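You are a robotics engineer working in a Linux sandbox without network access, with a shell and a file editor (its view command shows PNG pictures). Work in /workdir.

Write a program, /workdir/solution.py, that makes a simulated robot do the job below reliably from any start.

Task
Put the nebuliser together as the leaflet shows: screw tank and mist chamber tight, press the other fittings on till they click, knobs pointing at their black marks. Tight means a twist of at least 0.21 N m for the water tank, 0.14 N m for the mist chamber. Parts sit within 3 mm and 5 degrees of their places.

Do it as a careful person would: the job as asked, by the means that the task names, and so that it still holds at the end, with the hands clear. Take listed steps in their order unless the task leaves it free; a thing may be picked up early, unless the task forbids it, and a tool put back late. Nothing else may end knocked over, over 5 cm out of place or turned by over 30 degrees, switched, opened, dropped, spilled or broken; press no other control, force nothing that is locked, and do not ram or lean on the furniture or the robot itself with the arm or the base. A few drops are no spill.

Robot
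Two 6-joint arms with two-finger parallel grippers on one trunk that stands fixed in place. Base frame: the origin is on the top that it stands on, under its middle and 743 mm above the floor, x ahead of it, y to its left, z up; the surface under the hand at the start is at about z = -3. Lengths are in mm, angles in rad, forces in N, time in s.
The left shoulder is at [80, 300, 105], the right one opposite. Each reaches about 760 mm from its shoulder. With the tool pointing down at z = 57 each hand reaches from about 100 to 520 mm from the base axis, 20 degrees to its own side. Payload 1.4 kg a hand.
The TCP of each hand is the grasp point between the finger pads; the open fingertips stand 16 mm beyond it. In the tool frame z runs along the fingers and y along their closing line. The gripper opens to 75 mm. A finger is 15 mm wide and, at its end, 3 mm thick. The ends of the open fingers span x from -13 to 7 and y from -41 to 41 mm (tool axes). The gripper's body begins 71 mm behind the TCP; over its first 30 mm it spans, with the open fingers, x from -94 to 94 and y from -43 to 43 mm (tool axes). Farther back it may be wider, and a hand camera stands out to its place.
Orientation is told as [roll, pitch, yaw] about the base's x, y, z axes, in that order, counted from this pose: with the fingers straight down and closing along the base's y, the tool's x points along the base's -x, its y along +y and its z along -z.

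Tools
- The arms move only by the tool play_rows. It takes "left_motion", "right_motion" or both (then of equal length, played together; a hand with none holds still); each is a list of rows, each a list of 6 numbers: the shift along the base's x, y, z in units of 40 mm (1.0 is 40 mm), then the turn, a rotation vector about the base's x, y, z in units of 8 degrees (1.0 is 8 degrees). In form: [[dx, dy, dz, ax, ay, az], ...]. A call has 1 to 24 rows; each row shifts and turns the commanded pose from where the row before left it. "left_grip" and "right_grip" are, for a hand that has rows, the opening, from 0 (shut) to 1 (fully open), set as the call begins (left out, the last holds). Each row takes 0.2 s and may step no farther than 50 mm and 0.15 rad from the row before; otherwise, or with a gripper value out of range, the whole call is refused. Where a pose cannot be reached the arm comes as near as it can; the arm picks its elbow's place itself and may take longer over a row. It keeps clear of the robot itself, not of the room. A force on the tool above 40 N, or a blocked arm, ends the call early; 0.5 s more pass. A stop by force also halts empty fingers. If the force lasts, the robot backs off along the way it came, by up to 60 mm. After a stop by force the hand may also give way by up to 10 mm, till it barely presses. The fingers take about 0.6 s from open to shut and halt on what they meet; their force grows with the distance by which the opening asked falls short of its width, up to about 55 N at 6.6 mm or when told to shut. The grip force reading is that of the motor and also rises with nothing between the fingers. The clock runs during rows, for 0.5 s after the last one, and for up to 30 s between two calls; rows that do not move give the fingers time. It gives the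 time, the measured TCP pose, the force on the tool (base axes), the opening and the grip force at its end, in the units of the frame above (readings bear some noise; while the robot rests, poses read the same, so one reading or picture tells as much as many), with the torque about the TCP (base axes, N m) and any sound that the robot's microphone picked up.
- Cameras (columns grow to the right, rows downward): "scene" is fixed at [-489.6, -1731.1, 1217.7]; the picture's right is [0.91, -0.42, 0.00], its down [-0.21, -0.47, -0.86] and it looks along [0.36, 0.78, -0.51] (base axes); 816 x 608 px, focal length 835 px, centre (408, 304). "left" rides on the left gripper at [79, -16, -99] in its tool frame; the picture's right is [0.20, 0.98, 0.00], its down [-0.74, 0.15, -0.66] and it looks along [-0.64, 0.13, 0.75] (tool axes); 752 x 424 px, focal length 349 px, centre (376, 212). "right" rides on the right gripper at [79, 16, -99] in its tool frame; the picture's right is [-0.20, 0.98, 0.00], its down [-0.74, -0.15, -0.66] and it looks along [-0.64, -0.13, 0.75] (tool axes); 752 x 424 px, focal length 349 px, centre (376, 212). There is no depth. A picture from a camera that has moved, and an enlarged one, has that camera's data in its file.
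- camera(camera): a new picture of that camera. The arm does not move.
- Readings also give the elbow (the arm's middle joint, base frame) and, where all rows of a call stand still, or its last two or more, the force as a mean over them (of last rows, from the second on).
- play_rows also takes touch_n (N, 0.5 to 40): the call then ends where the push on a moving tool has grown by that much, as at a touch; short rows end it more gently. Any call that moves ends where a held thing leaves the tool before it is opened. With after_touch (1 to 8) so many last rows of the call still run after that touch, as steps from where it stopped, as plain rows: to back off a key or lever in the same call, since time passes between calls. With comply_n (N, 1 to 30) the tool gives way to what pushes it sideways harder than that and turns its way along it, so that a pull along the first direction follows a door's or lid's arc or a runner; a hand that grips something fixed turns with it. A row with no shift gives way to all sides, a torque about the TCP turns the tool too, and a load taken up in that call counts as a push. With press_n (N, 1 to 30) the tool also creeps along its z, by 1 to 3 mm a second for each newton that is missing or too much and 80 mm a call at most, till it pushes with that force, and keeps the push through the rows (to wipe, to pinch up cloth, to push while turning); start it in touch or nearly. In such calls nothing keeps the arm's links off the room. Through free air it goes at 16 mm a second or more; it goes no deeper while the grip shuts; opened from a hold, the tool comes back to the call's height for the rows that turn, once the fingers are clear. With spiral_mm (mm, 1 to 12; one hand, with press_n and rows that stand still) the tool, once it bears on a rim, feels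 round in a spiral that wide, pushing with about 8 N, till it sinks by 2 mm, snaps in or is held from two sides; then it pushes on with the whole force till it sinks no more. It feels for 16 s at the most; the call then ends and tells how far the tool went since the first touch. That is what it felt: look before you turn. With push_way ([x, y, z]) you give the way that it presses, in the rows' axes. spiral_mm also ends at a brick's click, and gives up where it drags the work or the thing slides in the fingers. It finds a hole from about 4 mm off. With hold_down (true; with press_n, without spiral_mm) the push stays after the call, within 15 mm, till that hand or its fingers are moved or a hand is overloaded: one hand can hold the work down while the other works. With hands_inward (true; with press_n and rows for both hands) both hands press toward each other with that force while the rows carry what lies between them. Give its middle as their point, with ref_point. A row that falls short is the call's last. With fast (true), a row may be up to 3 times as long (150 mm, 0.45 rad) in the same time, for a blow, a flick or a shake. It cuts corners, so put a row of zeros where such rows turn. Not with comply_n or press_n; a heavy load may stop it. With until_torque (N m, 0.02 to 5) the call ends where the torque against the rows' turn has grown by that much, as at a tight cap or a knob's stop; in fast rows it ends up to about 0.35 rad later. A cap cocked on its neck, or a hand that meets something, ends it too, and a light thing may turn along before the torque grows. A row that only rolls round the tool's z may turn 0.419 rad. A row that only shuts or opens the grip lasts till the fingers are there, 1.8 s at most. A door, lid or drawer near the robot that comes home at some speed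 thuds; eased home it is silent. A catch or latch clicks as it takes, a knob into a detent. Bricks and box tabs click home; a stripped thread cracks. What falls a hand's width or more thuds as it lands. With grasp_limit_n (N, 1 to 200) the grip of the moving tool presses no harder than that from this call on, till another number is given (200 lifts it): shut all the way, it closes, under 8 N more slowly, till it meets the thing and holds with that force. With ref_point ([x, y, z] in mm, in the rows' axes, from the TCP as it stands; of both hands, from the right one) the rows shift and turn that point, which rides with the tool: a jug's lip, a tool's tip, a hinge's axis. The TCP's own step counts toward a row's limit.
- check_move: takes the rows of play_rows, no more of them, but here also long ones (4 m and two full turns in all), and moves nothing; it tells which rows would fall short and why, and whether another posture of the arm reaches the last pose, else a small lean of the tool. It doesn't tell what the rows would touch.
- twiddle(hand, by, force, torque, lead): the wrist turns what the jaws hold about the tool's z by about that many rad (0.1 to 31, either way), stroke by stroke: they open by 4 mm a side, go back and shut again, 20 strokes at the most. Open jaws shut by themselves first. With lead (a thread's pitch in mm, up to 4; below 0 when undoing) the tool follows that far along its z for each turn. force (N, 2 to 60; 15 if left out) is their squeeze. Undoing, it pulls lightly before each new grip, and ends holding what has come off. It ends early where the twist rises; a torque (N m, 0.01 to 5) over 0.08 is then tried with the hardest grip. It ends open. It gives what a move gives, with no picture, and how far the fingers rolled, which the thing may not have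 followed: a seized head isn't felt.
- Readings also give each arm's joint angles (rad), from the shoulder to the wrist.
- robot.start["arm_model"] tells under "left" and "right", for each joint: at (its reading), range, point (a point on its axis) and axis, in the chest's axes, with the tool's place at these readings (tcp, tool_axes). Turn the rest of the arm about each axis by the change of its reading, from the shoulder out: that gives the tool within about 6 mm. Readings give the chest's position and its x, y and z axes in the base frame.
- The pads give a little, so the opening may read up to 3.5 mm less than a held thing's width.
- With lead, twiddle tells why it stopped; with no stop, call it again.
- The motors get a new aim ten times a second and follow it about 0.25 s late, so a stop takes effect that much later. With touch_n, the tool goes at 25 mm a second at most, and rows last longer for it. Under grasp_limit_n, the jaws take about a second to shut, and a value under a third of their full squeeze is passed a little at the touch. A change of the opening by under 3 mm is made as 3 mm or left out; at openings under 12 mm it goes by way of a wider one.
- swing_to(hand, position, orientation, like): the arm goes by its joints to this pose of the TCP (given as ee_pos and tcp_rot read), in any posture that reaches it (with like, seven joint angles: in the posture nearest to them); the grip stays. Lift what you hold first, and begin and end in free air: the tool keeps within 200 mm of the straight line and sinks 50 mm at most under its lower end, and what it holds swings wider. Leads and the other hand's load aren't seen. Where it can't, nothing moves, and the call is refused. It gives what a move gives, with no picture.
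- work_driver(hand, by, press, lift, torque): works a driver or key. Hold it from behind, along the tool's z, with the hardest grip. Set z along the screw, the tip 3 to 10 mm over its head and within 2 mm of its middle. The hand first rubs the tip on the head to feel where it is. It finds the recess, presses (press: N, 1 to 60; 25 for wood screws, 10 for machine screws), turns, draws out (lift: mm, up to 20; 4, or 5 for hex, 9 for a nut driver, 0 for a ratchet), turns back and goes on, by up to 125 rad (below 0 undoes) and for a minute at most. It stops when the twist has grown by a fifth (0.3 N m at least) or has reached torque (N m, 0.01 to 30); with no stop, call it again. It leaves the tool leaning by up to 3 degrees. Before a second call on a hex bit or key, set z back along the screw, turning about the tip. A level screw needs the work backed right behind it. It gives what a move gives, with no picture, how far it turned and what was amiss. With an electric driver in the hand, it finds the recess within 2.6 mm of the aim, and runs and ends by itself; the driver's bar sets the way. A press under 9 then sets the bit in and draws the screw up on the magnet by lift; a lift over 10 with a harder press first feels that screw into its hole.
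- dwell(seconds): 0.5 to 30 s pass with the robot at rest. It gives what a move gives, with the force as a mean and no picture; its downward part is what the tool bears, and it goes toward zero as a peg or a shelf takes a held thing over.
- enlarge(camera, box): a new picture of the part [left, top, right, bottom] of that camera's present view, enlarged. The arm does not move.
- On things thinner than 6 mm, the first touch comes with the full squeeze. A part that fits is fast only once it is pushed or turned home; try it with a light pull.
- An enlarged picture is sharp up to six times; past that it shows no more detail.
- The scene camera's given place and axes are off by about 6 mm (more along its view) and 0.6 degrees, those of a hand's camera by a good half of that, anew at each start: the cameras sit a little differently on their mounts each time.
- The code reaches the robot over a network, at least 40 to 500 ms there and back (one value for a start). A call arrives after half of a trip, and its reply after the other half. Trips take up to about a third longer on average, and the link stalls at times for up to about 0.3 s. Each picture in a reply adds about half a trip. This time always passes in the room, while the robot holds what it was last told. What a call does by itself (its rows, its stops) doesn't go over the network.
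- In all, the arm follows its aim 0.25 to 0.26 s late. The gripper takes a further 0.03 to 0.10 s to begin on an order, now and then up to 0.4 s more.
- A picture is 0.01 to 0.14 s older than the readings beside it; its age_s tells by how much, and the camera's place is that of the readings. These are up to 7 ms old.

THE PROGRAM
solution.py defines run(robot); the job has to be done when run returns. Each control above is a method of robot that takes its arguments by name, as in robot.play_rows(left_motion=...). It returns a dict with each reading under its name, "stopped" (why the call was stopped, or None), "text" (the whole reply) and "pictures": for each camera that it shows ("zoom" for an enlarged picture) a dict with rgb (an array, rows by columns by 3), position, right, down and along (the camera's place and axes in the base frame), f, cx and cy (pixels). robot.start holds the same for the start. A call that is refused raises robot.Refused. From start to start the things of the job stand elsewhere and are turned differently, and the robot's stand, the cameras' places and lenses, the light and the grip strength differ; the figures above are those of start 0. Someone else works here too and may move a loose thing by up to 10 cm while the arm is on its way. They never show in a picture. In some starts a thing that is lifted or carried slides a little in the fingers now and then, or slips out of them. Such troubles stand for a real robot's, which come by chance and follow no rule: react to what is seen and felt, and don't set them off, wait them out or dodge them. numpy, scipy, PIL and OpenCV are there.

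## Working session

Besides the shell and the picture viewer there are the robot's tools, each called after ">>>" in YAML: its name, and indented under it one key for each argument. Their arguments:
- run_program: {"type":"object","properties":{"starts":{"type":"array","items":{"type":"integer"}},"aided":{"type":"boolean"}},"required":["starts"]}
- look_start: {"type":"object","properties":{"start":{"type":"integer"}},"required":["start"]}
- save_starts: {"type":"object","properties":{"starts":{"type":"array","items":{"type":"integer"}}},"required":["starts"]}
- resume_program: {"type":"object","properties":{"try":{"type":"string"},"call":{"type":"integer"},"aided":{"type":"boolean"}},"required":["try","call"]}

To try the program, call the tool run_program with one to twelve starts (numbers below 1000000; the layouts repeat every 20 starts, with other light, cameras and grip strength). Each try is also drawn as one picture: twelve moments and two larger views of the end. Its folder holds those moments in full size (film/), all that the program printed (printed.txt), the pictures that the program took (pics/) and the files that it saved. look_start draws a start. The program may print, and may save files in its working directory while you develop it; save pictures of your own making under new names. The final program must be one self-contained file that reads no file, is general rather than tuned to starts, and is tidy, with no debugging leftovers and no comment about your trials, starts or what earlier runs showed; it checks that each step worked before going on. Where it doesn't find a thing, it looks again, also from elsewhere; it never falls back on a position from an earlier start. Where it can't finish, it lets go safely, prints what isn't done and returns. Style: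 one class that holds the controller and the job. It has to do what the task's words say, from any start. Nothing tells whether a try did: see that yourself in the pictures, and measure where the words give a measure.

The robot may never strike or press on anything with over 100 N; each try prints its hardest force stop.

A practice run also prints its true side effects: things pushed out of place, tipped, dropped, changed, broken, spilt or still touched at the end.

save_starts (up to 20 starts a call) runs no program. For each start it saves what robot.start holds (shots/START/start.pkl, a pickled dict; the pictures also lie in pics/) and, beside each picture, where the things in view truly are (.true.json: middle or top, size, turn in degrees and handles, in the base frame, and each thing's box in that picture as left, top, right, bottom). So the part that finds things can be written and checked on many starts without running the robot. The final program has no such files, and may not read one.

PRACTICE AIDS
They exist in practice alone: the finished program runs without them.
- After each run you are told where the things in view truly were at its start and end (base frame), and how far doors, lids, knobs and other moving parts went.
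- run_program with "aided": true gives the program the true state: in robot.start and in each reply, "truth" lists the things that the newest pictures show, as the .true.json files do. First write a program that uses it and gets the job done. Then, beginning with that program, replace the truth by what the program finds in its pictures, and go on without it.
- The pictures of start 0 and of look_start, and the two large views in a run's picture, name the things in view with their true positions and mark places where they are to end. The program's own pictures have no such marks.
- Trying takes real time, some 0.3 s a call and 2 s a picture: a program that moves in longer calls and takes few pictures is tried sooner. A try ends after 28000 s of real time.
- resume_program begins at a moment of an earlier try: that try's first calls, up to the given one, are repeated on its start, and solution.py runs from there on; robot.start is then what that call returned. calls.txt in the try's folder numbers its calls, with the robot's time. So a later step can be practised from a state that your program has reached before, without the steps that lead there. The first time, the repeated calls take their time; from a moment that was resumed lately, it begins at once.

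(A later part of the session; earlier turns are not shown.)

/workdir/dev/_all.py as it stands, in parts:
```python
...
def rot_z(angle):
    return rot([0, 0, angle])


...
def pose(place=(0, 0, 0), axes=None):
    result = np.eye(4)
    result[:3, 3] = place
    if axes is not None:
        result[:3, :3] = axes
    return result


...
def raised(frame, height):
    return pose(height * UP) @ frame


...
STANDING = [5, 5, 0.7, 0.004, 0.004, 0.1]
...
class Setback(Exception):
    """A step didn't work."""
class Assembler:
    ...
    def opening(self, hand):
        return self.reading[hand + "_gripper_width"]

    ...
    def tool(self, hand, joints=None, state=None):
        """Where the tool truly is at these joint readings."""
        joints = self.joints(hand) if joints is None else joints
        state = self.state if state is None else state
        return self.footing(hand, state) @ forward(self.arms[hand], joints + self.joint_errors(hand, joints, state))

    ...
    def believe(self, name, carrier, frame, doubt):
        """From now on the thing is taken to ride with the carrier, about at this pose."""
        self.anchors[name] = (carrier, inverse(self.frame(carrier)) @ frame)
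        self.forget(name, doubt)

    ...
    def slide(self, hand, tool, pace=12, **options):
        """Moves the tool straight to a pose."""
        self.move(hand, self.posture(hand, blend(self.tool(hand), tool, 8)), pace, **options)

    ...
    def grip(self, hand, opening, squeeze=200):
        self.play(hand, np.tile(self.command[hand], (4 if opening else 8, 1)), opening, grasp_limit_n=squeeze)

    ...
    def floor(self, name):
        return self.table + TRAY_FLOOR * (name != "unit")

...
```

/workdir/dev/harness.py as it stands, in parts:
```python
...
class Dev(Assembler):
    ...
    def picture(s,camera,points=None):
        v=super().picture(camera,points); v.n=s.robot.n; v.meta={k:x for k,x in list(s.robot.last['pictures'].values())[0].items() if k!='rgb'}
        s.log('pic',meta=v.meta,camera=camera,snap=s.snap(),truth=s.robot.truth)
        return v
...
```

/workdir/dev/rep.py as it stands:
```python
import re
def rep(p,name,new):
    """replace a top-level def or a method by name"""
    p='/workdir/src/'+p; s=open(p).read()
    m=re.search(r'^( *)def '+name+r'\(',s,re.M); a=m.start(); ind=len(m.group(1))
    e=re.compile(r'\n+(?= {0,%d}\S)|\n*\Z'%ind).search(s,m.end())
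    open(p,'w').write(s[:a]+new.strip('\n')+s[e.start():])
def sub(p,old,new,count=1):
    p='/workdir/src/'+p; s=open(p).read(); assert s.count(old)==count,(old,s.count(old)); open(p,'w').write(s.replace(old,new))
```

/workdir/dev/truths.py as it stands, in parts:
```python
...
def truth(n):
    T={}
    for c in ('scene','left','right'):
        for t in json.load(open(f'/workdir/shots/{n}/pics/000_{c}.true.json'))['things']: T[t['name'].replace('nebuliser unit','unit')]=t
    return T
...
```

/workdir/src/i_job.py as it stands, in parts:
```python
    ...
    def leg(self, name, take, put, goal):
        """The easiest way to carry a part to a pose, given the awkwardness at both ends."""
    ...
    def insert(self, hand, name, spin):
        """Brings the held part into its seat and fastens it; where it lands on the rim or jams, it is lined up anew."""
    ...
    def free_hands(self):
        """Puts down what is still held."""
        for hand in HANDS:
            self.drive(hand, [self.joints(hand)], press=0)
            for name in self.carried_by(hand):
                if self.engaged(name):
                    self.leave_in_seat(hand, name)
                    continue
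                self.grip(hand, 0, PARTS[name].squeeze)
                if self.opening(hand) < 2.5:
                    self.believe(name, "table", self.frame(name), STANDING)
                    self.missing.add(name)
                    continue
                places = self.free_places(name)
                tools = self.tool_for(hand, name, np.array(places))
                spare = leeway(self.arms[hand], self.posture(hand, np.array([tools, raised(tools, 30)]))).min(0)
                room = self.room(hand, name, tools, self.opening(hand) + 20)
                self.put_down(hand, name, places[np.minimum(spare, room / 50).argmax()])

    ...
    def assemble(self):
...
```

```bash
cd /workdir; cat src/d_arm.py src/e_parts.py src/f_belief.py
```

```text
# ---------------------------------------------------------------- arms

HANDS = ("left", "right")
SIDES = {"left": 1, "right": -1}
JOINTS = [0, 1, 3, 4, 5, 6]
FULL_OPENING, NEARLY_SHUT = 75.0, 14.0
JOINT_NOISE = 0.001
STIFFNESS = np.array([80, 80, 80, 10, 10, 10]) * 1000.0  # N mm for each rad that a command lies ahead
STICKING = np.array([0.004, 0.012, 0.011, 0.012, 0.009, 0.007])  # about how far a joint trails its command
WRIST_FRICTION = 0.25  # N m by which a twist may read too high
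BACKLASH = np.array([0.002, 0, 0, 0, 0.0015, 0.0006])  # how far a link trails its motor
PLAY = np.array([0.001, 0.001, 0.001, 0.004, 0.002, 0.002])  # what stays unknown of that


def arm_from(start, hand):
    """An arm's kinematics and its camera's mount, as the robot tells them."""
    model = start["arm_model"][hand]
    chest = pose(start["chest position"], Rotation.from_matrix(np.array(start["chest axes"]).T).as_matrix())
    arm = SimpleNamespace(at=np.array(model["at"])[JOINTS], limits=np.array(model["range"])[JOINTS],
                          points=apply(chest, np.array(model["point"])[JOINTS]),
                          axes=unit_length(np.array(model["axis"])[JOINTS] @ chest[:3, :3].T))
    arm.tool = chest @ pose(model["tcp"], Rotation.from_matrix(np.array(model["tool_axes"]).T).as_matrix())
    arm.limits[2, 0] = 0.5  # the elbow is never stretched out
    arm.twists = np.zeros((6, 4, 4))
    for twist, axis, point in zip(arm.twists, arm.axes, arm.points):
        twist[:3] = np.c_[np.cross(np.eye(3), axis), np.cross(point, axis)]
    arm.squares = arm.twists @ arm.twists
    arm.wrist = arm.points[5] + arm.axes[5] * ((arm.points[4] - arm.points[5]) @ arm.axes[5])
    arm.mount = inverse(arm.tool) @ develop(start["pictures"][hand]).told
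    return arm


def hinge(arm, joint, angle):
    angle = np.asarray(angle)[..., None, None]
    return np.eye(4) + np.sin(angle) * arm.twists[joint] + (1 - np.cos(angle)) * arm.squares[joint]


def links(arm, joints):
    """How each link has moved from the model's posture, for one posture or many."""
    steps = hinge(arm, slice(None), joints - arm.at)
    for joint in range(1, 6):
        steps[..., joint, :, :] = steps[..., joint - 1, :, :] @ steps[..., joint, :, :]
    return steps


def forward(arm, joints):
    return links(arm, joints)[..., 5, :, :] @ arm.tool


def joint_lines(arm, joints):
    """A point on each joint's axis, the axes, and the tool's pose."""
    moved = links(arm, joints)
    axes = (moved[..., :3, :3] @ arm.axes[:, :, None])[..., 0]
    points = (moved[..., :3, :3] @ arm.points[:, :, None])[..., 0] + moved[..., :3, 3]
    return points, axes, moved[..., 5, :, :] @ arm.tool


def strain(arm, joints, force):
    """How far the joints' commands must lie ahead for the tool to push with that force."""
    points, axes, tools = joint_lines(arm, joints)
    return (np.cross(axes, tools[..., None, :3, 3] - points) * force[..., None, :]).sum(-1) / STIFFNESS


def refined(arm, joints, tool, turn_noise):
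    """Joint readings made to agree with a finer reading of the tool's pose."""
    points, axes, near = joint_lines(arm, joints)
    weights = np.repeat([JOINT_NOISE / 0.08, JOINT_NOISE / turn_noise], 3)
    slopes = np.c_[np.cross(axes, near[:3, 3] - points), axes] * weights
    miss = np.concatenate(steps_between(np.array([near, tool])), axis=None) * weights
    return joints + np.linalg.solve(slopes @ slopes.T + np.eye(6), slopes @ miss)


def angle_about(axis, start, end):
    return np.arctan2(np.cross(start, end) @ axis, (start * end).sum(-1) - (start @ axis) * (end @ axis))


def backward(arm, tools):
    """The joint angles for tool poses, NaN where the arm is too short."""
    axes, points = arm.axes, arm.points
    rest = tools @ inverse(arm.tool)
    waist = angle_about(axes[0], arm.wrist - points[0], rest[..., :3, :] @ np.r_[arm.wrist, 1] - points[0])
    rest = hinge(arm, 0, -waist) @ rest
    across = np.cross(axes[1], rest[..., :3, :3] @ axes[5]) * np.sign(np.cross(axes[1], axes[5]) @ axes[4])
    pitch = angle_about(axes[1], axes[4], across)
    level = hinge(arm, 1, -pitch) @ rest
    swing = angle_about(axes[4], axes[5], level[..., :3, :3] @ axes[5])
    roll = angle_about(axes[5], axes[4], (hinge(arm, 4, -swing) @ level)[..., :3, :3] @ axes[4])
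    reach = (rest @ hinge(arm, 5, -roll) @ hinge(arm, 4, -swing))[..., :3, :] @ np.r_[points[3], 1] - points[1]
    upper, fore = points[2] - points[1], points[3] - points[2]
    cosine = ((reach ** 2).sum(-1) - upper @ upper - fore @ fore) / (2 * norm(upper) * norm(fore))
    elbow = np.arccos(np.where(abs(cosine) <= 0.99, cosine, np.nan)) - angle_about(axes[1], upper, fore)
    shoulder = angle_about(axes[1], upper + hinge(arm, 1, elbow)[..., :3, :3] @ fore, reach)
    return arm.at + np.stack([waist, shoulder, elbow, pitch - shoulder - elbow, swing, roll], -1)


def leeway(arm, joints):
    """How much a posture has to spare; below zero where it isn't to be taken.

    The joints must be within their ends, the hand off its own upper arm and its camera on the robot's side."""
    points, _, tools = joint_lines(arm, joints)
    shoulder = points[..., 1:2, :] - 14 * UP
    upper = points[..., 2:3, :] - shoulder
    hand = placed(tools, np.array([arm.mount[:3, 3], (0, 51, -51), (0, -51, -51), (-26, 0, 0)])) - shoulder
    share = np.clip((hand * upper).sum(-1) / (upper * upper).sum(-1), 0, 1)[..., None]
    apart = (norm(hand - share * upper, axis=-1) - [75, 65, 65, 105]).min(-1) / 200
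    ends = np.minimum(joints - arm.limits[:, 0], arm.limits[:, 1] - joints).min(-1)
    return np.nan_to_num(np.min([ends, apart, 0.3 - tools[..., 0, 0]], axis=0), nan=-1.0)


def hand_balls(arm, opening):
    """Balls (x, y, z, radius in the tool's frame) that cover the fingers, the gripper and its camera."""
    balls = []
    for z in (16, 9, 2, -6, -15, -25, -36, -47, -58):
        back = np.interp(z, (-54, -46, -38, 16), (-95, -68, -53, -4))
        thick = np.interp(z, (-55, -10, 16), (26, 7.5, 3)) / 2
        for x in np.linspace(7 - thick / 2, back + thick / 2, 3 + int((7 - back) / 16)):
            balls += [(x, side * (opening / 2 + thick), z, thick) for side in (1, -1)]
    balls += [(x, y, -78, 16) for x in (-5, -31, -57, -83) for y in (-33, -11, 11, 33)]
    balls += [(-44, 0, z, 32) for z in (-110, -140, -170)]
    camera = apply(arm.mount, [0, 0, -11])
    balls += [(*camera, 21)] + [(*(camera + share * ([-16, 0, -120] - camera)), 10) for share in (0.3, 0.5, 0.7)]
    return np.array(balls)


def bulk_distance(points, bulk):
    """Distance to the nearest of upright prisms (x, y, core x, core y, radius, bottom, top)."""
    bulk, points = np.asarray(bulk, float), points[..., None, :]
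    over = abs(points[..., :2] - bulk[:, :2]) - bulk[:, 2:4]
    side = norm(np.maximum(over, 0), axis=-1) + np.minimum(over.max(-1), 0) - bulk[:, 4]
    end = np.maximum(bulk[:, 5] - points[..., 2], points[..., 2] - bulk[:, 6])
    return (np.hypot(np.maximum(side, 0), np.maximum(end, 0)) + np.minimum(np.maximum(side, end), 0)).min(-1)


def blend(start, end, count):
    """Poses on the straight way from one to another, without the first."""
    turn = turn_of(end[:3, :3] @ start[:3, :3].T)
    return np.array([pose(start[:3, 3] + share * (end[:3, 3] - start[:3, 3]), rot(share * turn) @ start[:3, :3])
                     for share in np.arange(1, count + 1) / count])


def raised(frame, height):
    return pose(height * UP) @ frame


def placed(frames, points):
    """The points at each of many poses."""
    return points @ np.swapaxes(frames[..., :3, :3], -1, -2) + frames[..., None, :3, 3]


def separation(one, other):
    """How far two poses are apart, a turn counted at a lever of 40 mm."""
    return np.hypot(norm(one[:3, 3] - other[:3, 3]), 40 * norm(turn_of(one[:3, :3] @ other[:3, :3].T)))


def tool_axes(yaw, tilt):
    """Fingers that close level and lean by `tilt` from straight down toward `yaw`."""
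    return rot_z(yaw) @ rot([0, -tilt, 0]) @ FINGERS_DOWN


def steps_between(tools):
    """The shifts and the rotation vectors that lead from each pose to the next."""
    return np.diff(tools[:, :3, 3], axis=0), turn_of(tools[1:, :3, :3] @ tools[:-1, :3, :3].transpose(0, 2, 1))


def between(postures, marks):
    """The postures at fractional indices."""
    return np.array([np.interp(marks, np.arange(len(postures)), column) for column in np.transpose(postures)]).T


def in_short_steps(arm, postures):
    """The postures, with more put in where a step is too long for a row."""
    shifts, turns = steps_between(forward(arm, postures))
    counts = 1 + np.maximum(norm(shifts, axis=1) / 44, norm(turns, axis=1) / 0.135).astype(int)
    step, rank = spread(counts)
    return between(postures, np.r_[0, step + (rank + 1) / counts[step]])


def paced(arm, stops, pace):
    """Postures along the stops, the tool going about `pace` mm from each to the next and less at the ends."""
    path = between(stops, np.linspace(0, len(stops) - 1, 8 * len(stops) - 7))
    shifts, turns = steps_between(forward(arm, path))
    rows = np.r_[0, np.cumsum(np.maximum(norm(shifts, axis=1), 300 * norm(turns, axis=1)) / pace + 1e-9)]
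    count = int(np.ceil(rows[-1] + min(rows[-1], 2)))
    speed = np.minimum(np.minimum(np.arange(count), np.arange(count)[::-1]) + 1, 3)
    return between(path, np.interp(np.r_[0, np.cumsum(speed)] * rows[-1] / speed.sum(), rows, np.arange(len(path))))


def other_hand(hand):
    return HANDS[hand == "left"]


# ---------------------------------------------------------------- the job's parts

FIRM = 50  # N of grip


def part(seat, way, mouth, width, hold, bulk, fit="click", keyed=False, twist=0.0, squeeze=FIRM):
    """seat: its place on the unit; way and mouth: how far above that it may first meet something, and where its
    close fit begins; width and hold: the breadth and height at which the fingers take it; bulk: the room it takes;
    twist: the N m that count as tight. Lengths are for a unit 230 mm long; the true size is measured."""
    return SimpleNamespace(seat=np.array(seat, float), way=way, mouth=mouth, width=width, hold=hold, bulk=bulk, fit=fit,
                           keyed=keyed, twist=twist, squeeze=squeeze, height=max(prism[6] for prism in bulk),
                           radius=max(np.hypot(*prism[:2]) + np.hypot(*prism[2:4]) + prism[4] for prism in bulk))


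def post(radius, bottom, top, x=0, y=0):
    return x, y, 0, 0, radius, bottom, top


PARTS = {  # in the leaflet's order
    "water tank": part((-64, 0, 50), 12, 12, 56, 17, [post(28, 0, 42)], "screw", twist=0.21),
    "dose cup": part((-64, 0, 66), 26, 7, 44.5, 32, [post(25.7, 0, 28), post(22.3, 0, 38)], "rest", squeeze=12),
    "mist baffle": part((-64, 0, 69), 35, 7, 12, 39, [post(15, 0, 33), post(6, 0, 54)], "rest"),
    "mist chamber": part((-64, 0, 82), 41, 11.5, 59.5, 7, [post(29.8, 0, 37), post(20, 0, 45), post(11, 0, 64)],
                         "screw", twist=0.14),
    "air filter": part((12, 30, 50), 14, 8, 28, 17, [post(14, 0, 28)], "rest", squeeze=6),
    "battery pack": part((76, 30, 50), 18, 17, 26, 26, [(0, 0, 22, 10, 3, 0, 50)], keyed=True),
    "filter cover": part((12, 30, 50), 28, 12, 44, 10, [post(22, 0, 32)]),
    "timer knob": part((12, -34, 50.3), 11, 10, 28, 4.5, [post(14, 0, 18)], keyed=True),
    "mist knob": part((76, -34, 50.3), 11, 10, 28, 4.5, [post(14, 0, 18)], keyed=True),
    "pleated tube": part((-64, 0, 132), 14, 13, 29.4, 17, [post(14.7, 0, 31), post(11, 0, 45)]),
    "mouthpiece": part((-64, 0, 164), 13, 12, 29.4, 6, [post(14.7, 0, 32.5), (0, -20, 11, 14, 2, 15, 32)],
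                       keyed=True),
}
UNIT_BULK = [(0, 0, 93, 46, 22, 0, 50), post(33, 0, 62, -64), post(18, 0, 64, 12, 30), (76, 30, 28, 16, 1, 0, 68),
             post(4, 0, 62, 12, -34), post(4, 0, 62, 76, -34)]
TRUNK = [post(45, 0, 600)]
TRAY_FLOOR, TRAY_RIM = 3.9, 17
TIP = 18.9  # from the TCP down to the tips of leaning fingers
YAWS, TILTS = np.radians(np.arange(0, 360, 7.5)), np.radians(np.arange(5, 51, 5))
TURNS_TO_TRY = {"unit": YAWS, "mouthpiece": YAWS[::2], "battery pack": YAWS[24::2]}  # the rest look round
GRASP_AXES = np.array([[pose(axes=tool_axes(yaw, tilt)) for tilt in TILTS] for yaw in YAWS])
LOOSE_HEIGHT = 72  # nothing that lies about is taller
PARKING_HEIGHT = 270
LOOKOUTS = [(300, 50, 0), (300, 300, 0), (300, 250, -1.2), (300, 420, 0.9), (220, 180, -0.6), (420, 200, 0.5),
            (260, 450, 0.8), (200, 0, 0), (190, 330, -1.4)]  # where the left hand looks (x, y) and how it is turned
STANCES = [(260, 0, 0.35, NEARLY_SHUT), (230, 0.7, 0.2, FULL_OPENING),
           (230, -0.7, 0.5, 35)]  # for looks at the unit: distance, turn, tilt and opening of the hand
GAZE = np.array([0, -0.2, 0.98])  # the direction in which a hand's camera sees past the fingers

# Doubts about a pose: shifts along x, y and z, then turns about them (for the unit: x, y and its turn).
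STANDING = [5, 5, 0.7, 0.004, 0.004, 0.1]
GRASPED = [1.5, 1.5, 1, 0.04, 0.04, 0.015]
GRASPED_FLAT = [1.5, 1.5, 1, 0.04, 0.04, 0.04]
SLID = [3, 3, 4, 0.1, 0.1, 0.1]
FITTED = [0.4, 0.4, 1.5, 0.01, 0.01, 0.05]
UNIT_TOUCHED, UNIT_PUSHED, UNIT_FOUND = [0.7, 0.7, 0.008], [6, 6, 0.06], [20, 20, 0.1]


class Setback(Exception):
    """A step didn't work."""


class Assembler:
    """Keeps a Kalman estimate of the arms' errors and the things' places, and does the job with it."""

    def __init__(self, robot):
        self.robot = robot
        self.reading = robot.start
        self.arms = {hand: arm_from(robot.start, hand) for hand in HANDS}
        self.motors = {hand: self.read_motors(hand) for hand in HANDS}
        self.command, self.in_charge = {}, None
        self.band = {hand: np.array([-STICKING, STICKING]) for hand in HANDS}  # the leads at which the joints move
        self.slack = {hand: np.zeros(6) for hand in HANDS}
        self.spots = []  # places where a part has stood, so that another can be put down there
        self.heard = self.hindrance = ""
        self.shunned = []  # the hands' poses at each setback with the present part
        self.random = np.random.default_rng(0)
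        self.start_afresh()

    def start_afresh(self):
        """Drops all that was learnt from pictures."""
        self.anchors = {}  # thing: (what carries it, its pose on that)
        self.missing = {"unit", *PARTS}
        doubts = {"size": [0.05], "table": [6], "unit": UNIT_FOUND}
        for hand in HANDS:
            doubts.update({(hand, "zero"): [0.025, 0.025, 0.025, 0.03, 0.03, 0.045],
                           (hand, "sag"): [1e-5, 0.004, 0.004, 0.015, 0.015, 1e-5],
                           (hand, "play"): PLAY,
                           (hand, "gap"): [0.5],
                           (hand, "base"): [6, 6, 3, 0.012, 0.012, 0.002],
                           (hand, "mount"): [3, 3, 6, 0.005, 0.005, 0.005]})
        doubts.update({name: [1] * 6 for name in PARTS})
        ends = np.cumsum([len(doubt) for doubt in doubts.values()])
        self.slots = {key: np.arange(end - len(doubts[key]), end) for key, end in zip(doubts, ends)}
        self.state = np.zeros(ends[-1])
        self.covariance = np.diag(np.concatenate(list(doubts.values())) ** 2)

    def call(self, control, **arguments):
        try:
            reply = getattr(self.robot, control)(**arguments)
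        except self.robot.Refused as refusal:
            raise Setback(f"{control} was refused ({refusal})")
        self.heard += "".join(line for line in reply["text"].splitlines() if line.startswith("heard"))
        return reply

    # ------------------------------------------------------------ what is believed

    @property
    def size(self):
        return 1 + self.state[0]

    @property
    def table(self):
        return self.state[1]

    def read_motors(self, hand):
        axes = Rotation.from_euler("xyz", self.reading[hand + "_tcp_rot"]).as_matrix() @ FINGERS_DOWN
        joints = np.array(self.reading[hand + "_joint angles"])[JOINTS]
        return refined(self.arms[hand], joints, pose(self.reading[hand + "_ee_pos"], axes), JOINT_NOISE)

    def joints(self, hand):
        return self.motors[hand] + self.slack[hand]

    def opening(self, hand):
        return self.reading[hand + "_gripper_width"]

    def footing(self, hand, state):
        """How the arm's base stands against where it is told to."""
        base = self.arms[hand].points[0]
        return pose(base) @ nudge(state[self.slots[hand, "base"]]) @ pose(-base)

    def joint_errors(self, hand, joints, state):
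        points, axes, tool = joint_lines(self.arms[hand], joints)
        lever = (tool[..., :3, :] @ [-44, 0, -120, 1])[..., None, :] - points
        weight = (axes[..., 1] * lever[..., 0] - axes[..., 0] * lever[..., 1]) / 100
        zero, sag, play = (state[self.slots[hand, key]] for key in ("zero", "sag", "play"))
        return zero + sag * weight + play

    def tool(self, hand, joints=None, state=None):
        """Where the tool truly is at these joint readings."""
        joints = self.joints(hand) if joints is None else joints
        state = self.state if state is None else state
        return self.footing(hand, state) @ forward(self.arms[hand], joints + self.joint_errors(hand, joints, state))

    def posture(self, hand, tools):
        """The joint readings at which the tool truly has these poses."""
        true = backward(self.arms[hand], inverse(self.footing(hand, self.state)) @ tools)
        return true - self.joint_errors(hand, true - self.joint_errors(hand, true, self.state), self.state)

    def frame(self, name, state=None):
        """The pose of the table, a hand, the unit or a part."""
        state = self.state if state is None else state
        if name == "table":
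            return pose(state[1] * UP)
        if name in HANDS:
            return self.tool(name, state=state)
        carrier, anchor = self.anchors[name]
        error = state[self.slots[name]]
        return self.frame(carrier, state) @ anchor @ nudge([*error[:2], 0, 0, 0, error[2]] if name == "unit" else error)

    def seat(self, name):
        return self.frame("unit") @ pose(self.size * PARTS[name].seat)

    def carried_by(self, carrier):
        return [name for name in PARTS if name in self.anchors and self.anchors[name][0] == carrier]

    def turn_shows(self, name):
        """Whether a part's turn can be seen: not if it is round, nor if its spout is held away from the camera."""
        carrier, anchor = self.anchors[name]
        return PARTS[name].keyed and not (name == "mouthpiece" and carrier in HANDS and anchor[0, 1] > 0)

    def forget(self, key, doubt):
        slot = self.slots[key]
        self.state[slot] = self.covariance[slot] = self.covariance[:, slot] = 0
        self.doubt(key, doubt)

    def doubt(self, key, doubt):
        slot = self.slots[key]
        if key in PARTS and not self.turn_shows(key):
            doubt = [*doubt[:5], 1e-4]
        self.covariance[slot, slot] += np.square(doubt)

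    def believe(self, name, carrier, frame, doubt):
        """From now on the thing is taken to ride with the carrier, about at this pose."""
        self.anchors[name] = (carrier, inverse(self.frame(carrier)) @ frame)
        self.forget(name, doubt)

    # ------------------------------------------------------------ seeing

    def viewpoint(self, camera, state=None):
        state = self.state if state is None else state
        return self.tool(camera, state=state) @ self.arms[camera].mount @ nudge(state[self.slots[camera, "mount"]])

    def picture(self, camera, points=None):
        """A new view, enlarged round the given points of the room."""
        if points is None:
            shot = self.call("camera", camera=camera)["pictures"][camera]
        else:
            whole = self.robot.start["pictures"][camera]
            extent = np.array(whole["rgb"].shape[1::-1])
            seen = apply(inverse(self.viewpoint(camera)), points)
            pixels = np.clip(extent / 2 + whole["f"] * seen[:, :2] / np.maximum(seen[:, 2:], 20), 0, extent)
            half = max((np.ptp(pixels, axis=0) / extent).max(), 1 / 6) * extent / 2
            middle = np.clip((pixels.min(0) + pixels.max(0)) / 2, half, extent - half)
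            box = [int(round(value)) for value in (*(middle - half), *(middle + half))]
            shot = self.call("enlarge", camera=camera, box=box)["pictures"]["zoom"]
        view = develop(shot)
        view.camera = camera
        arm = self.arms[camera]
        self.motors[camera] = refined(arm, self.motors[camera], view.told @ inverse(arm.mount), JOINT_NOISE / 5)
        return view

    def squash(self, name):
        """How the fingers have flattened a soft part."""
        hand, anchor = self.anchors[name]
        if hand not in HANDS or PARTS[name].squeeze == FIRM:
            return pose()
        loss = max(1 - (self.opening(hand) + 0.9) / (PARTS[name].width * self.size), 0)
        return pose(axes=np.eye(3) - min(loss, 0.5) * np.outer(anchor[1, :3], anchor[1, :3]))

    def in_view(self, camera, names, state):
        """The things' poses in the camera's frame, with their size."""
        eye = inverse(self.viewpoint(camera, state))
        frames = []
        for name in names:
            if isinstance(name, tuple):
                hand, piece = name
                side = {"finger+": 0.5, "finger-": -0.5, "palm": 0}[piece]
                gap = self.opening(hand) + state[self.slots[hand, "gap"][0]]
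                frames.append(eye @ self.tool(hand, state=state) @ pose([0, side * gap, 0]))
            else:
                frames.append(eye @ self.frame(name, state) @ self.squash(name) * ([1 + state[0]] * 3 + [1]))
        return np.array(frames)

    def scenery(self, camera):
        """Everything known that may show, or hide something, in that camera's view."""
        return [name for name in self.anchors if name not in self.missing] + pieces_of(camera)

    def match(self, view, names):
        """Fits the things' edges to the view. Gives how well they fit (0 to 1) and the estimate that follows."""
        camera = view.camera
        keys = ["size", "table", "unit"] + [name for name in names if name in PARTS]
        hands = {camera} | {self.anchors[name][0] for name in names if name in PARTS}
        keys += [key for key in self.slots if isinstance(key, tuple) and key[0] in hands]
        active = np.concatenate([self.slots[key] for key in keys])
        root = np.linalg.cholesky(self.covariance[np.ix_(active, active)] + 1e-12 * np.eye(len(active)))
        gain = np.linalg.solve(root, self.covariance[active]).T
        start = self.in_view(camera, names, self.state)
        slopes = np.array([self.in_view(camera, names, self.state + 1e-4 * column) - start for column in gain.T]) / 1e-4
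        modes, strength = np.linalg.svd((slopes * [50, 50, 50, 1]).reshape(len(active), -1), full_matrices=False)[:2]
        modes = modes[:, strength > 0.005]
        gain, slopes = gain @ modes, np.tensordot(modes.T, slopes, 1)
        everything = names + [name for name in self.scenery(camera) if name not in names]
        meshes = shapes_of(everything)

        def edges_at(guess, level, gap):
            frames = self.in_view(camera, everything, self.state + gain @ guess)
            return visible_edges(level, meshes, frames, range(len(names)), gap)

        fit = fit_edges(view, edges_at, slopes)
        learnt = gain @ (np.eye(len(fit.guess)) - np.linalg.inv(fit.certainty)) @ gain.T
        return SimpleNamespace(quality=fit.quality * (norm(fit.guess) < 7), state=self.state + gain @ fit.guess,
                               covariance=self.covariance - learnt)

    def fit(self, view, names, shift=None, enough=GOOD_FIT):
        """Learns from the view where the things are. False if they aren't about where they were believed.

        `shift` tells how far the first of them may have gone unnoticed."""
        match = self.match(view, names)
        if shift is not None:
            known = self.covariance.copy()
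            self.doubt(names[0], shift)
            shifted, self.covariance = self.match(view, names), known
            if shifted.quality > match.quality + 0.03:
                match = shifted
        if match.quality < enough - 0.07 * (names[0] == "pleated tube"):  # a holder may hide its foot
            return False
        self.state, self.covariance = match.state, match.covariance
        return True

    def close_up(self, hand, name, margin):
        """A view of a part, enlarged to that many mm round it."""
        radius, top = PARTS[name].radius * self.size + margin, PARTS[name].height * self.size
        points = [(radius * np.cos(angle), radius * np.sin(angle), z)
                  for angle in np.arange(8) * np.pi / 4 for z in (-margin, top + margin / 2)]
        return self.picture(hand, apply(self.frame(name), points))

    def group(self, name):
        return [name] + self.carried_by(name)
```

```bash
cd /workdir; export OMP_NUM_THREADS=1 OPENBLAS_NUM_THREADS=1; cat src/a_geometry.py | sed -n 1,70p; grep -l "left the\|leaves the\|slipped" runs/*/printed.txt | head -20; ls runs | tail -12
```

```text
"""Assembles the nebuliser with two arms, guided by fitting its parts' shapes to the pictures.

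Lengths are in mm and angles in rad. A pose is a 4x4 matrix.
"""
from contextlib import suppress
from functools import cache
from itertools import product
from types import SimpleNamespace

import cv2
import numpy as np
from scipy.spatial import cKDTree
from scipy.spatial.transform import Rotation

# ---------------------------------------------------------------- geometry

UP = np.array([0.0, 0.0, 1.0])
FINGERS_DOWN = np.diag([-1.0, 1.0, -1.0])
norm = np.linalg.norm


def rot(vector):
    return cv2.Rodrigues(np.array(vector, float))[0]


def rot_z(angle):
    return rot([0, 0, angle])


def turn_of(matrix):
    return Rotation.from_matrix(matrix).as_rotvec()


def pose(place=(0, 0, 0), axes=None):
    result = np.eye(4)
    result[:3, 3] = place
    if axes is not None:
        result[:3, :3] = axes
    return result


def nudge(six):
    """The pose given by a shift and a rotation vector."""
    return pose(six[:3], rot(six[3:]))


def inverse(frame):
    return np.linalg.inv(frame)


def apply(frame, points):
    return np.asarray(points, float) @ frame[:3, :3].T + frame[:3, 3]


def unit_length(vectors):
    return vectors / np.maximum(norm(vectors, axis=-1, keepdims=True), 1e-9)


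def spread(counts):
    """For groups of the given sizes: each member's group and its rank in it."""
    group = np.repeat(np.arange(len(counts)), counts)
    return group, np.arange(len(group)) - (np.cumsum(counts) - counts)[group]


# ---------------------------------------------------------------- shapes

PAINTS = {
    "ground": (95, 95, 99), "white": (150, 150, 150), "grey": (105, 107, 112), "steel": (75, 76, 79),
    "black": (26, 26, 27), "finger": (38, 38, 38), "clear": (112, 114, 120), "navy": (24, 34, 64),
    "water": (58, 82, 118), "green": (30, 84, 46), "red": (112, 24, 26), "blue": (30, 62, 114),
runs/014_start2/printed.txt
runs/024_start5/printed.txt
runs/024_start6/printed.txt
runs/030_start10/printed.txt
runs/030_start2/printed.txt
runs/037_start84/printed.txt
036_start77
036_start78
036_start79
036_start82
037_start81
037_start83
037_start84
037_start85
037_start86
037_start87
037_start88
037_start89
```

```bash
cd /workdir; grep -h "was stopped\|doesn't sit\|has slid\|missed" runs/03[0-7]*/printed.txt | cut -c1-160 | sed 's/^[^a-z]*//' | sort | uniq -c | sort -rn | head -40; cat dev/setb.py; cat dev/whole.py
```

```text
     13 dose cup: the fingers missed the dose cup; trying again
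      7 pleated tube: the fingers missed the pleated tube; trying again
      2 mouthpiece: the left arm was stopped (out of reach)
      1 pleated tube: the fingers missed the pleated tube
      1 mist chamber: the left arm was stopped (out of reach)
      1 dose cup: the left arm was stopped (out of reach); trying again
      1 dose cup: the fingers missed the dose cup
      1 battery pack: the right arm was stopped (stopped in row 6 (right hand): the held thing left the tool; the commanded pose is now the measured one)
import sys; sys.path.insert(0,'/workdir/dev')
from harness import *
class T(Dev):
    """each part meets one made-up setback over its seat"""
    done=set()
    def line_up(s,h,name,o):
        super().line_up(h,name,o)
        if name not in s.done:
            s.done.add(name); raise Setback('made up')
def run(robot):
    A=T(robot); t=time.time()
    try: A.assemble()
    except Exception: traceback.print_exc(file=sys.stdout)
    print('real',time.time()-t,'cpu',time.process_time(),' '*2500)
import sys; sys.path.insert(0,'/workdir/dev')
from harness import *
def run(robot):
    A=Dev(robot); t=time.time()
    try: A.assemble()
    except Exception: traceback.print_exc(file=sys.stdout)
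    print('real',time.time()-t,'cpu',time.process_time(),' '*2500)
```

```bash
cd /workdir; for f in runs/014_start2 runs/024_start5 runs/024_start6 runs/030_start10 runs/030_start2 runs/037_start84; do echo == $f; grep -n -B2 -A2 "left the\|leaves the\|slipped" $f/printed.txt | cut -c1-240 | head -14; done
```

```text
== runs/014_start2
5-off seat [-0.0, -0.1, 3.1] yaw 79.0 tilt 0 unit [258.0, 79.0] 49.0
6-== stroke @42 t=76.0
7:   #48 stopped in row 5 (left hand): the held thing left the tool; the commanded pose is now the measured one ['stopped in row 5 (left hand): the held thing left the tool; the commanded pose is now the measured one']
8-80 [-3.8, -0.3, -4.2] [0.1, 0.0, 0.0] -0.08 4.8
9-100 [-2.5, 1.6, -4.6] [-0.7, -1.4, 3.3] 0.12 1.0
== runs/024_start5
253-   #269 stopped in row 5 (left hand): the torque grew by the amount asked; the commanded pose is now the measured one ['stopped in row 5 (left hand): the torque grew by the amount asked; the commanded pose is now the measured one']
254-     turn 899.0 [-0.9, -2.9, -0.3] F [0.1, -0.1, 0.7] Tz 0.11 w 60.8
255:   #270 stopped in row 22 (left hand): the held thing left the tool; the commanded pose is now the measured one ['stopped in row 22 (left hand): the held thing left the tool; the commanded pose is now the measured one']
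256-     turn 960.0 [-49.3, -14.3, 7.2] F [0.5, -0.2, -0.6] Tz 0.0 w 0.0
257-     turn 1004.0 [-42.6, -2.8, 5.7] F [-2.1, -7.7, 0.9] Tz 0.11 w 0.0
--
289-   #306 stopped in row 20 (left hand): the torque grew by the amount asked; the commanded pose is now the measured one ['stopped in row 20 (left hand): the torque grew by the amount asked; the commanded pose is now the measured one']
290-     turn 70.0 [-28.3, 9.4, 1.2] F [0.8, -1.1, -0.2] Tz 0.0 w 50.9
291:   #307 stopped in row 9 (left hand): the held thing left the tool; the commanded pose is now the measured one ['stopped in row 9 (left hand): the held thing left the tool; the commanded pose is now the measured one']
292-     turn 83.0 [-46.6, 20.8, 7.2] F [-0.6, -0.1, -0.6] Tz 0.03 w 0.0
293-   #314 stopped in row 11 (left hand): the torque grew by the amount asked; the commanded pose is now the measured one ['stopped in row 11 (left hand): the torque grew by the amount asked; the commanded pose is now the measured one']
== runs/024_start6
259-   #198 stopped in row 3 (left hand): the torque grew by the amount asked; the commanded pose is now the measured one ['stopped in row 3 (left hand): the torque grew by the amount asked; the commanded pose is now the measured one']
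260-     turn 903.0 [1.3, 0.7, 7.0] F [1.9, -2.4, 1.5] Tz -0.16 w 58.1
261:   #199 stopped in row 24 (left hand): the held thing left the tool; the commanded pose is now the measured one ['stopped in row 24 (left hand): the held thing left the tool; the commanded pose is now the measured one']
262-     turn 968.0 [-32.9, 36.3, 15.6] F [0.5, -0.2, -0.1] Tz -0.01 w 0.0
263-     turn 1021.0 [-21.4, 31.2, 11.6] F [-3.7, -0.7, -1.1] Tz 0.03 w 0.0
264-   #202 None ["left hand out of reach, approached as far as the arm can: row 1 (row 1: the arm can't take that pose from this posture; short by 0.0 mm and 0.07 rad)"]
265:   #212 stopped in row 3 (left hand): the held thing left the tool; the commanded pose is now the measured one ['stopped in row 3 (left hand): the held thing left the tool; the commanded pose is now the measured one']
266-     turn 1095.0 [-25.8, 37.7, 17.1] F [0.3, 0.1, -0.1] Tz 0.0 w 0.0
267-   fit #216 left ['unit'] q 0.16 s 4.6
== runs/030_start10
90-   fit #124 left ['dose cup'] q 0.68 s 2.0
91-   fit #124 left ['dose cup'] q 0.68 s 0.5
92:   #131 stopped in row 6 (left hand): the held thing left the tool; the commanded pose is now the measured one ['stopped in row 6 (left hand): the held thing left the tool; the commanded pose is now the measured one']
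93-dose cup: the left arm was stopped (out of reach); trying again
94-   fit #136 left ['unit', 'water tank'] q 0.77 s 0.8
== runs/030_start2
101-   fit #127 left ['dose cup'] q 0.73 s 1.5
102-   fit #127 left ['dose cup'] q 0.73 s 0.6
103:   #129 stopped in row 3 (left hand): the held thing left the tool; the commanded pose is now the measured one ['stopped in row 3 (left hand): the held thing left the tool; the commanded pose is now the measured one']
104-   fit #132 left ['dose cup'] q 0.58 s 1.7
105-   fit #132 left ['dose cup'] q 0.58 s 0.6
== runs/037_start84
385-   fit #537 right ['battery pack'] q 0.65 s 1.9
386-   fit #537 right ['battery pack'] q 0.64 s 1.7
387:   #542 stopped in row 6 (right hand): the held thing left the tool; the commanded pose is now the measured one ['stopped in row 6 (right hand): the held thing left the tool; the commanded pose is now the measured one']
388:battery pack: the right arm was stopped (stopped in row 6 (right hand): the held thing left the tool; the commanded pose is now the measured one)
389-   fit #551 left ['unit', 'water tank', 'dose cup'] q 0.73 s 0.9
390-   fit #551 left ['unit', 'water tank', 'dose cup'] q 0.73 s 0.6
```

```bash
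cd /workdir; sed -n 84,125p runs/030_start10/printed.txt | cut -c1-200; sed -n 125,136p runs/030_start10/calls.txt | cut -c1-200; echo; sed -n 96,112p runs/030_start2/printed.txt | cut -c1-200;  sed -n 125,134p runs/030_start2/calls.txt | cut -c1-200; cat dev/harness.py | head -80
```

```text
   fit #120 left ['unit', 'water tank'] q 0.77 s 1.0
   fit #120 left ['unit', 'water tank'] q 0.76 s 1.0
== attempt dose cup @120 t=271.6
   fit #122 left ['dose cup'] q 0.74 s 2.7
   fit #122 left ['dose cup'] q 0.74 s 0.6
  plan dose cup left cost 0.52 tilt 15.0 w 45.8  0.2 s
   fit #124 left ['dose cup'] q 0.68 s 2.0
   fit #124 left ['dose cup'] q 0.68 s 0.5
   #131 stopped in row 6 (left hand): the held thing left the tool; the commanded pose is now the measured one ['stopped in row 6 (left hand): the held thing left the tool; the commanded pose is now t
dose cup: the left arm was stopped (out of reach); trying again
   fit #136 left ['unit', 'water tank'] q 0.77 s 0.8
   fit #136 left ['unit', 'water tank'] q 0.77 s 0.9
== attempt dose cup @136 t=301.0
   fit #141 right ['dose cup'] q 0.72 s 0.9
   fit #143 left ['dose cup'] q 0.74 s 1.6
   fit #143 left ['dose cup'] q 0.74 s 1.2
  plan dose cup left cost 0.52 tilt 15.0 w 45.8  0.2 s
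   fit #145 left ['dose cup'] q 0.72 s 1.3
   fit #145 left ['dose cup'] q 0.73 s 0.8
   fit #153 left ['dose cup'] q 0.62 s 0.5
   fit #153 left ['dose cup'] q 0.62 s 0.2
   fit #156 left ['dose cup'] q 0.62 s 1.1
   fit #156 left ['dose cup'] q 0.66 s 0.3
   fit #156 left ['unit', 'water tank'] q 0.74 s 1.6
   fit #156 left ['unit', 'water tank'] q 0.74 s 0.4
   fit #165 left ['dose cup'] q 0.64 s 1.0
   fit #165 left ['dose cup'] q 0.63 s 0.1
   fit #165 left ['unit', 'water tank'] q 0.69 s 2.5
  ALIGN dose cup err [-0.2, -0.3, 0.6, 0.2, 0] off seat [-0.6, 0.1, 29.0] yaw 150.0 tilt 0
     down 2.0 [0.6, 0.5, -0.0] F [1.1, -1.8, 6.1] Tz 0.06 w 44.1
   fit #170 left ['unit', 'water tank'] q 0.67 s 1.2
   fit #170 left ['unit', 'water tank'] q 0.68 s 0.9
   fit #170 left ['dose cup'] q 0.73 s 1.7
   fit #170 left ['dose cup'] q 0.73 s 0.3
  END dose cup True off seat [-0.1, 0.9, 0.8] yaw 150.0 tilt 0 unit [263.0, 63.0] 34.0 | seen [0.3, 0.5, 0.2] [0.4, 0.2, -0.0]
== attempt mist baffle @170 t=369.1
   fit #172 left ['mist baffle'] q 0.77 s 0.7
   fit #172 left ['mist baffle'] q 0.77 s 0.5
  plan mist baffle left cost 0.32 tilt 15.0 w 12.3  0.2 s
   fit #174 left ['mist baffle'] q 0.76 s 1.1
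   fit #174 left ['mist baffle'] q 0.77 s 0.9
   fit #180 left ['mist baffle'] q 0.74 s 0.9
125 280.0 s play_rows
126 281.5 s play_rows
127 283.6 s play_rows
128 285.5 s play_rows
129 287.6 s play_rows
130 291.0 s play_rows
131 293.9 s play_rows
132 294.8 s swing_to
133 295.9 s play_rows
134 297.0 s play_rows
135 301.0 s play_rows
136 301.2 s camera

   fit #123 left ['unit', 'water tank'] q 0.75 s 0.8
== attempt dose cup @123 t=275.2
   fit #125 left ['dose cup'] q 0.72 s 1.2
   fit #125 left ['dose cup'] q 0.72 s 0.8
  plan dose cup left cost 0.28 tilt 20.0 w 47.9  0.2 s
   fit #127 left ['dose cup'] q 0.73 s 1.5
   fit #127 left ['dose cup'] q 0.73 s 0.6
   #129 stopped in row 3 (left hand): the held thing left the tool; the commanded pose is now the measured one ['stopped in row 3 (left hand): the held thing left the tool; the commanded pose is now t
   fit #132 left ['dose cup'] q 0.58 s 1.7
   fit #132 left ['dose cup'] q 0.58 s 0.6
   fit #134 left ['dose cup'] q 0.58 s 0.5
   fit #134 left ['dose cup'] q 0.59 s 0.4
   fit #134 left ['unit', 'water tank'] q 0.80 s 0.7
   fit #134 left ['unit', 'water tank'] q 0.81 s 0.3
   fit #137 left ['dose cup'] q 0.51 s 0.8
   fit #137 left ['dose cup'] q 0.51 s 0.1
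   fit #137 left ['unit', 'water tank'] q 0.72 s 1.2
125 279.0 s enlarge
126 281.2 s play_rows
127 281.4 s enlarge
128 283.2 s play_rows
129 286.2 s play_rows
130 287.1 s swing_to
131 289.1 s play_rows
132 289.3 s enlarge
133 294.2 s play_rows
134 294.3 s camera
import sys,os,copy,traceback
from full import *
class Spy:
    def __init__(s,robot): s.r=robot; s.start=robot.start; s.Refused=robot.Refused; s.n=0; s.truth={}; s.fresh=[]; s.upd(robot.start); s.said=set(); s.last=None
    def upd(s,o):
        if o.get('truth'): s.fresh=[t['name'] for t in o['truth']]
        for t in o.get('truth') or []: s.truth[t['name'].replace('nebuliser unit','unit')]=t
    def __getattr__(s,k):
        f=getattr(s.r,k)
        def g(**kw):
            s.n+=1; o=f(**kw); s.upd(o); s.last=o
            if k not in('camera','enlarge'):
                ex=[l for l in o['text'].split('\n') if l.strip() and not l.startswith(('left_','right_','chest','time_s','head pan')) and 'allow a turn' not in l and 'stops so far' not in l]
                if ex or o['stopped']: print(f'   #{s.n}',o['stopped'],ex)
            return o
        return g
def truepose(t,s=1):
    R=rot_z(np.radians(t['yaw'])); c=np.array([*t['centre'][:2],t['centre'][2]-t['size'][2]/2])
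    if t['name']=='mouthpiece': c=c+R@[0,10.6*t['size'][1]/50.6,0]
    return pose(c,R)
def rr(x,n=1): return np.round(np.asarray(x,float),n).tolist()
class Dev(Assembler):
    verbose=True
    def __init__(s,robot,resume=None):
        spy=Spy(robot); s.logf=open('log.pkl','wb')
        if resume:
            d=pickle.load(open(resume,'rb')); spy.start=d.pop('_start'); spy.n=d.pop('_n'); spy.truth={**d.pop('_truth'),**spy.truth}
            super().__init__(spy); s.__dict__.update(d)
        else: super().__init__(spy)
    def snap(s): return {k:v for k,v in s.__dict__.items() if k not in('robot','logf')}|{'reading':{k:v for k,v in s.reading.items() if k!='pictures'}}
    def log(s,kind,**kw): pickle.dump(dict(kind=kind,n=s.robot.n,**kw),s.logf); s.logf.flush()
    def mark(s,tag):
        pickle.dump(s.snap()|dict(_start=s.robot.start,_n=s.robot.n,_truth=s.robot.truth),open(f'mark_{s.robot.n}.pkl','wb')); print(f'== {tag} @{s.robot.n} t={s.reading["time_s"]}')
    def picture(s,camera,points=None):
        v=super().picture(camera,points); v.n=s.robot.n; v.meta={k:x for k,x in list(s.robot.last['pictures'].values())[0].items() if k!='rgb'}
        s.log('pic',meta=v.meta,camera=camera,snap=s.snap(),truth=s.robot.truth)
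        return v
    def match(s,view,names):
        m=super().match(view,names)
        s.log('match',pic=getattr(view,'n',0),meta=getattr(view,'meta',None),camera=view.camera,names=names,snap=s.snap(),q=m.quality,sur=m.surprise,truth=s.robot.truth)
        if s.verbose: print(f'   fit #{getattr(view,"n",0)}',view.camera,[n if isinstance(n,str) else 'f' for n in names][:3],'q %.2f s %.1f'%(m.quality,m.surprise))
        return m
    def play(s,hand,commands,*a,**k):
        c0=s.command.get(hand); m0=s.motors[hand]; r=super().play(hand,commands,*a,**k)
        s.log('play',hand=hand,c0=c0,m0=m0,commands=commands,m1=s.motors[hand],reading={k:v for k,v in s.reading.items() if k.startswith((hand,'time','stopped'))})
        return r
    def detect(s,view,name):
        r=super().detect(view,name); t=s.robot.truth.get(name)
        if r:
            d=inverse(truepose(t))@s.frame(name) if t else pose([999,0,0]); y=np.degrees(turn_of(d[:3,:3])[2])*(name=='unit' or PARTS[name].keyed)
            print('  found' if norm(d[:2,3])<(45 if name=='unit' else 20) and abs(y)<12 else 'FALSE',name,'#%d'%s.robot.n,rr(d[:3,3],0),rr(y))
        return r
    def note(s,tag,h,name,x):
        o=s.reading; print('    ',tag,rr(x,0),rr(s.off_seat(name)[:3,3]),'F',o[h+'_force'],'Tz',o[h+'_torque'][2],'w',o[h+'_gripper_width'])
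    def bear_down(s,h,line,force):
        r=super().bear_down(h,line,force)
        for n in s.carried_by(h): s.note('press',h,n,force)
        return r
    def plan(s,name):
        t=time.time(); l=super().plan(name); print('  plan',name,l.hand,'cost',rr(l.cost,2),'tilt',rr(np.degrees(np.arccos(-l.grasp[2,2]))),'w',rr(l.width),'relay' if l.goal is not None else '',rr(time.time()-t),'s'); return l
    def line_up(s,h,name,spin):
        super().line_up(h,name,spin); print('  ALIGN',name,'err',s.err(name),*s.where(name)[:6]); s.log('align',name=name,err=s.err(name),where=s.where(name))
    def attempt(s,name):
        s.mark('attempt '+name); r=super().attempt(name); o=s.off_seat(name)
        print('  END',name,r,*s.where(name),'| seen',rr(o[:3,3]),rr(np.degrees(turn_of(o[:3,:3])))); s.log('end',name=name,ok=r,where=s.where(name),seen=o); return r
    def err(s,name,to='unit'):
        t=s.robot.truth
        if name not in t or to not in t: return None
        a=inverse(s.frame(to))@s.frame(name); b=inverse(truepose(t[to]))@truepose(t[name]); h=[0,0,t[name]['size'][2]/2]
        return rr(s.frame(to)[:3,:3]@(apply(a,h)-apply(b,h)))+[rr(np.degrees(np.arccos(min(1,a[2,2])))),t[name].get('tilt')]+([rr(np.degrees(turn_of(a[:3,:3]@b[:3,:3].T)[2]))] if PARTS[name].keyed else [])
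    def where(s,name):
        t=s.robot.truth; k=t['unit']['size'][0]/230; b=inverse(truepose(t['unit']))@truepose(t[name])
        return 'off seat',rr(b[:3,3]/k-PARTS[name].seat),'yaw',rr(np.degrees(turn_of(b[:3,:3])[2])),'tilt',t[name].get('tilt'),'unit',t['unit']['centre'][:2],t['unit']['yaw']
def readlog(run):
    out=[]
    with open(f'/workdir/runs/{run}/log.pkl','rb') as f:
        try:
            while 1: out.append(pickle.load(f))
        except EOFError: return out
```

```bash
cd /workdir/dev; export OMP_NUM_THREADS=1 OPENBLAS_NUM_THREADS=1; python - <<'E'
from rep import sub
sub('i_job.py','''                if self.opening(hand) < 2.5:
                    self.believe(name, "table", self.frame(name), STANDING)
                    self.missing.add(name)
                    continue
''','''                if self.opening(hand) < 2.5:  # it has slipped out, and is first looked for right below
                    frame = self.frame(name)
                    below = pose([*frame[:2, 3], self.floor(name)], rot_z(np.arctan2(frame[1, 0], frame[0, 0])))
                    self.believe(name, "table", below, STANDING)
                    continue
''')
E
cat > drop.py <<'E'
import sys; sys.path.insert(0,'/workdir/dev')
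from harness import *
class T(Dev):
    """each part is let fall once, 30 mm over the tray"""
    done=set()
    def grasp(s,name,leg):
        super().grasp(name,leg)
        if name not in s.done:
            s.done.add(name); h=leg.hand
            s.slide(h,raised(s.tool(h),28)); s.grip(h,s.opening(h)+5); s.slide(h,raised(s.tool(h),12))
            s.picture(h); t=s.robot.truth[name]; print('DROP',name,t['centre'],t.get('tilt'))
            raise Setback('made up')
def run(robot):
    A=T(robot); t=time.time()
    try: A.assemble()
    except Exception: traceback.print_exc(file=sys.stdout)
    print('real',time.time()-t,'cpu',time.process_time(),' '*2500)
E
cp drop.py ../solution.py; cat full.py | head -30
```

```text
import glob,pickle,json,time
for _f in sorted(glob.glob('/workdir/src/*.py')): _s=globals().get('_s','')+open(_f).read()
for _a,_b in [('[1, -1]), border))','[1, -1]), border, edges[edge, :2], share))'),('normal, border = (','normal, border, ends, share = ('),('normal=normal[keep], paint=paint)','normal=normal[keep], paint=paint, ends=ends[keep], share=share[keep])'),
  ('certainty, quality=quality)','certainty, quality=quality, edges=setattr(edges,"W",trust) or edges)'),('quality=0.0)','quality=0.0, edges=edges)'),
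  ('- learnt)','- learnt, surprise=norm(fit.guess), edges=fit.edges)'),('turned_by += max(gained, 0.02)',"turned_by += max(gained, 0.02); self.note('turn %.3f %s' % (gained, easy), hand, name, np.degrees(turned_by))")]:
    assert _s.count(_a)==1,_a; _s=_s.replace(_a,_b)
open('/workdir/dev/_all.py','w').write(_s)
exec(compile(_s,'/workdir/dev/_all.py','exec'))
from util import sheet,runlog
np.set_printoptions(suppress=True,linewidth=170)
def draw(view,Es,scale=1):
    im=(255*np.clip(view.rgb/200,0,1)**.7).astype(np.uint8)
    if scale!=1: im=cv2.resize(im,None,fx=scale,fy=scale,interpolation=cv2.INTER_AREA if scale<1 else cv2.INTER_CUBIC)
    for E in Es:
        for p,w in zip(E.pixel,getattr(E,'W',np.ones(len(E.body)))):
            u,v=np.round((p+.5)*scale-.5).astype(int); im[v:v+1+(scale>=1),u:u+1+(scale>=1)]=(255,255,0) if w>0.4 else (255,0,0)
    return im
def shot(n): return pickle.load(open(f'/workdir/shots/{n}/start.pkl','rb'))
def wrap(angle): return (angle + np.pi) % (2 * np.pi) - np.pi
```

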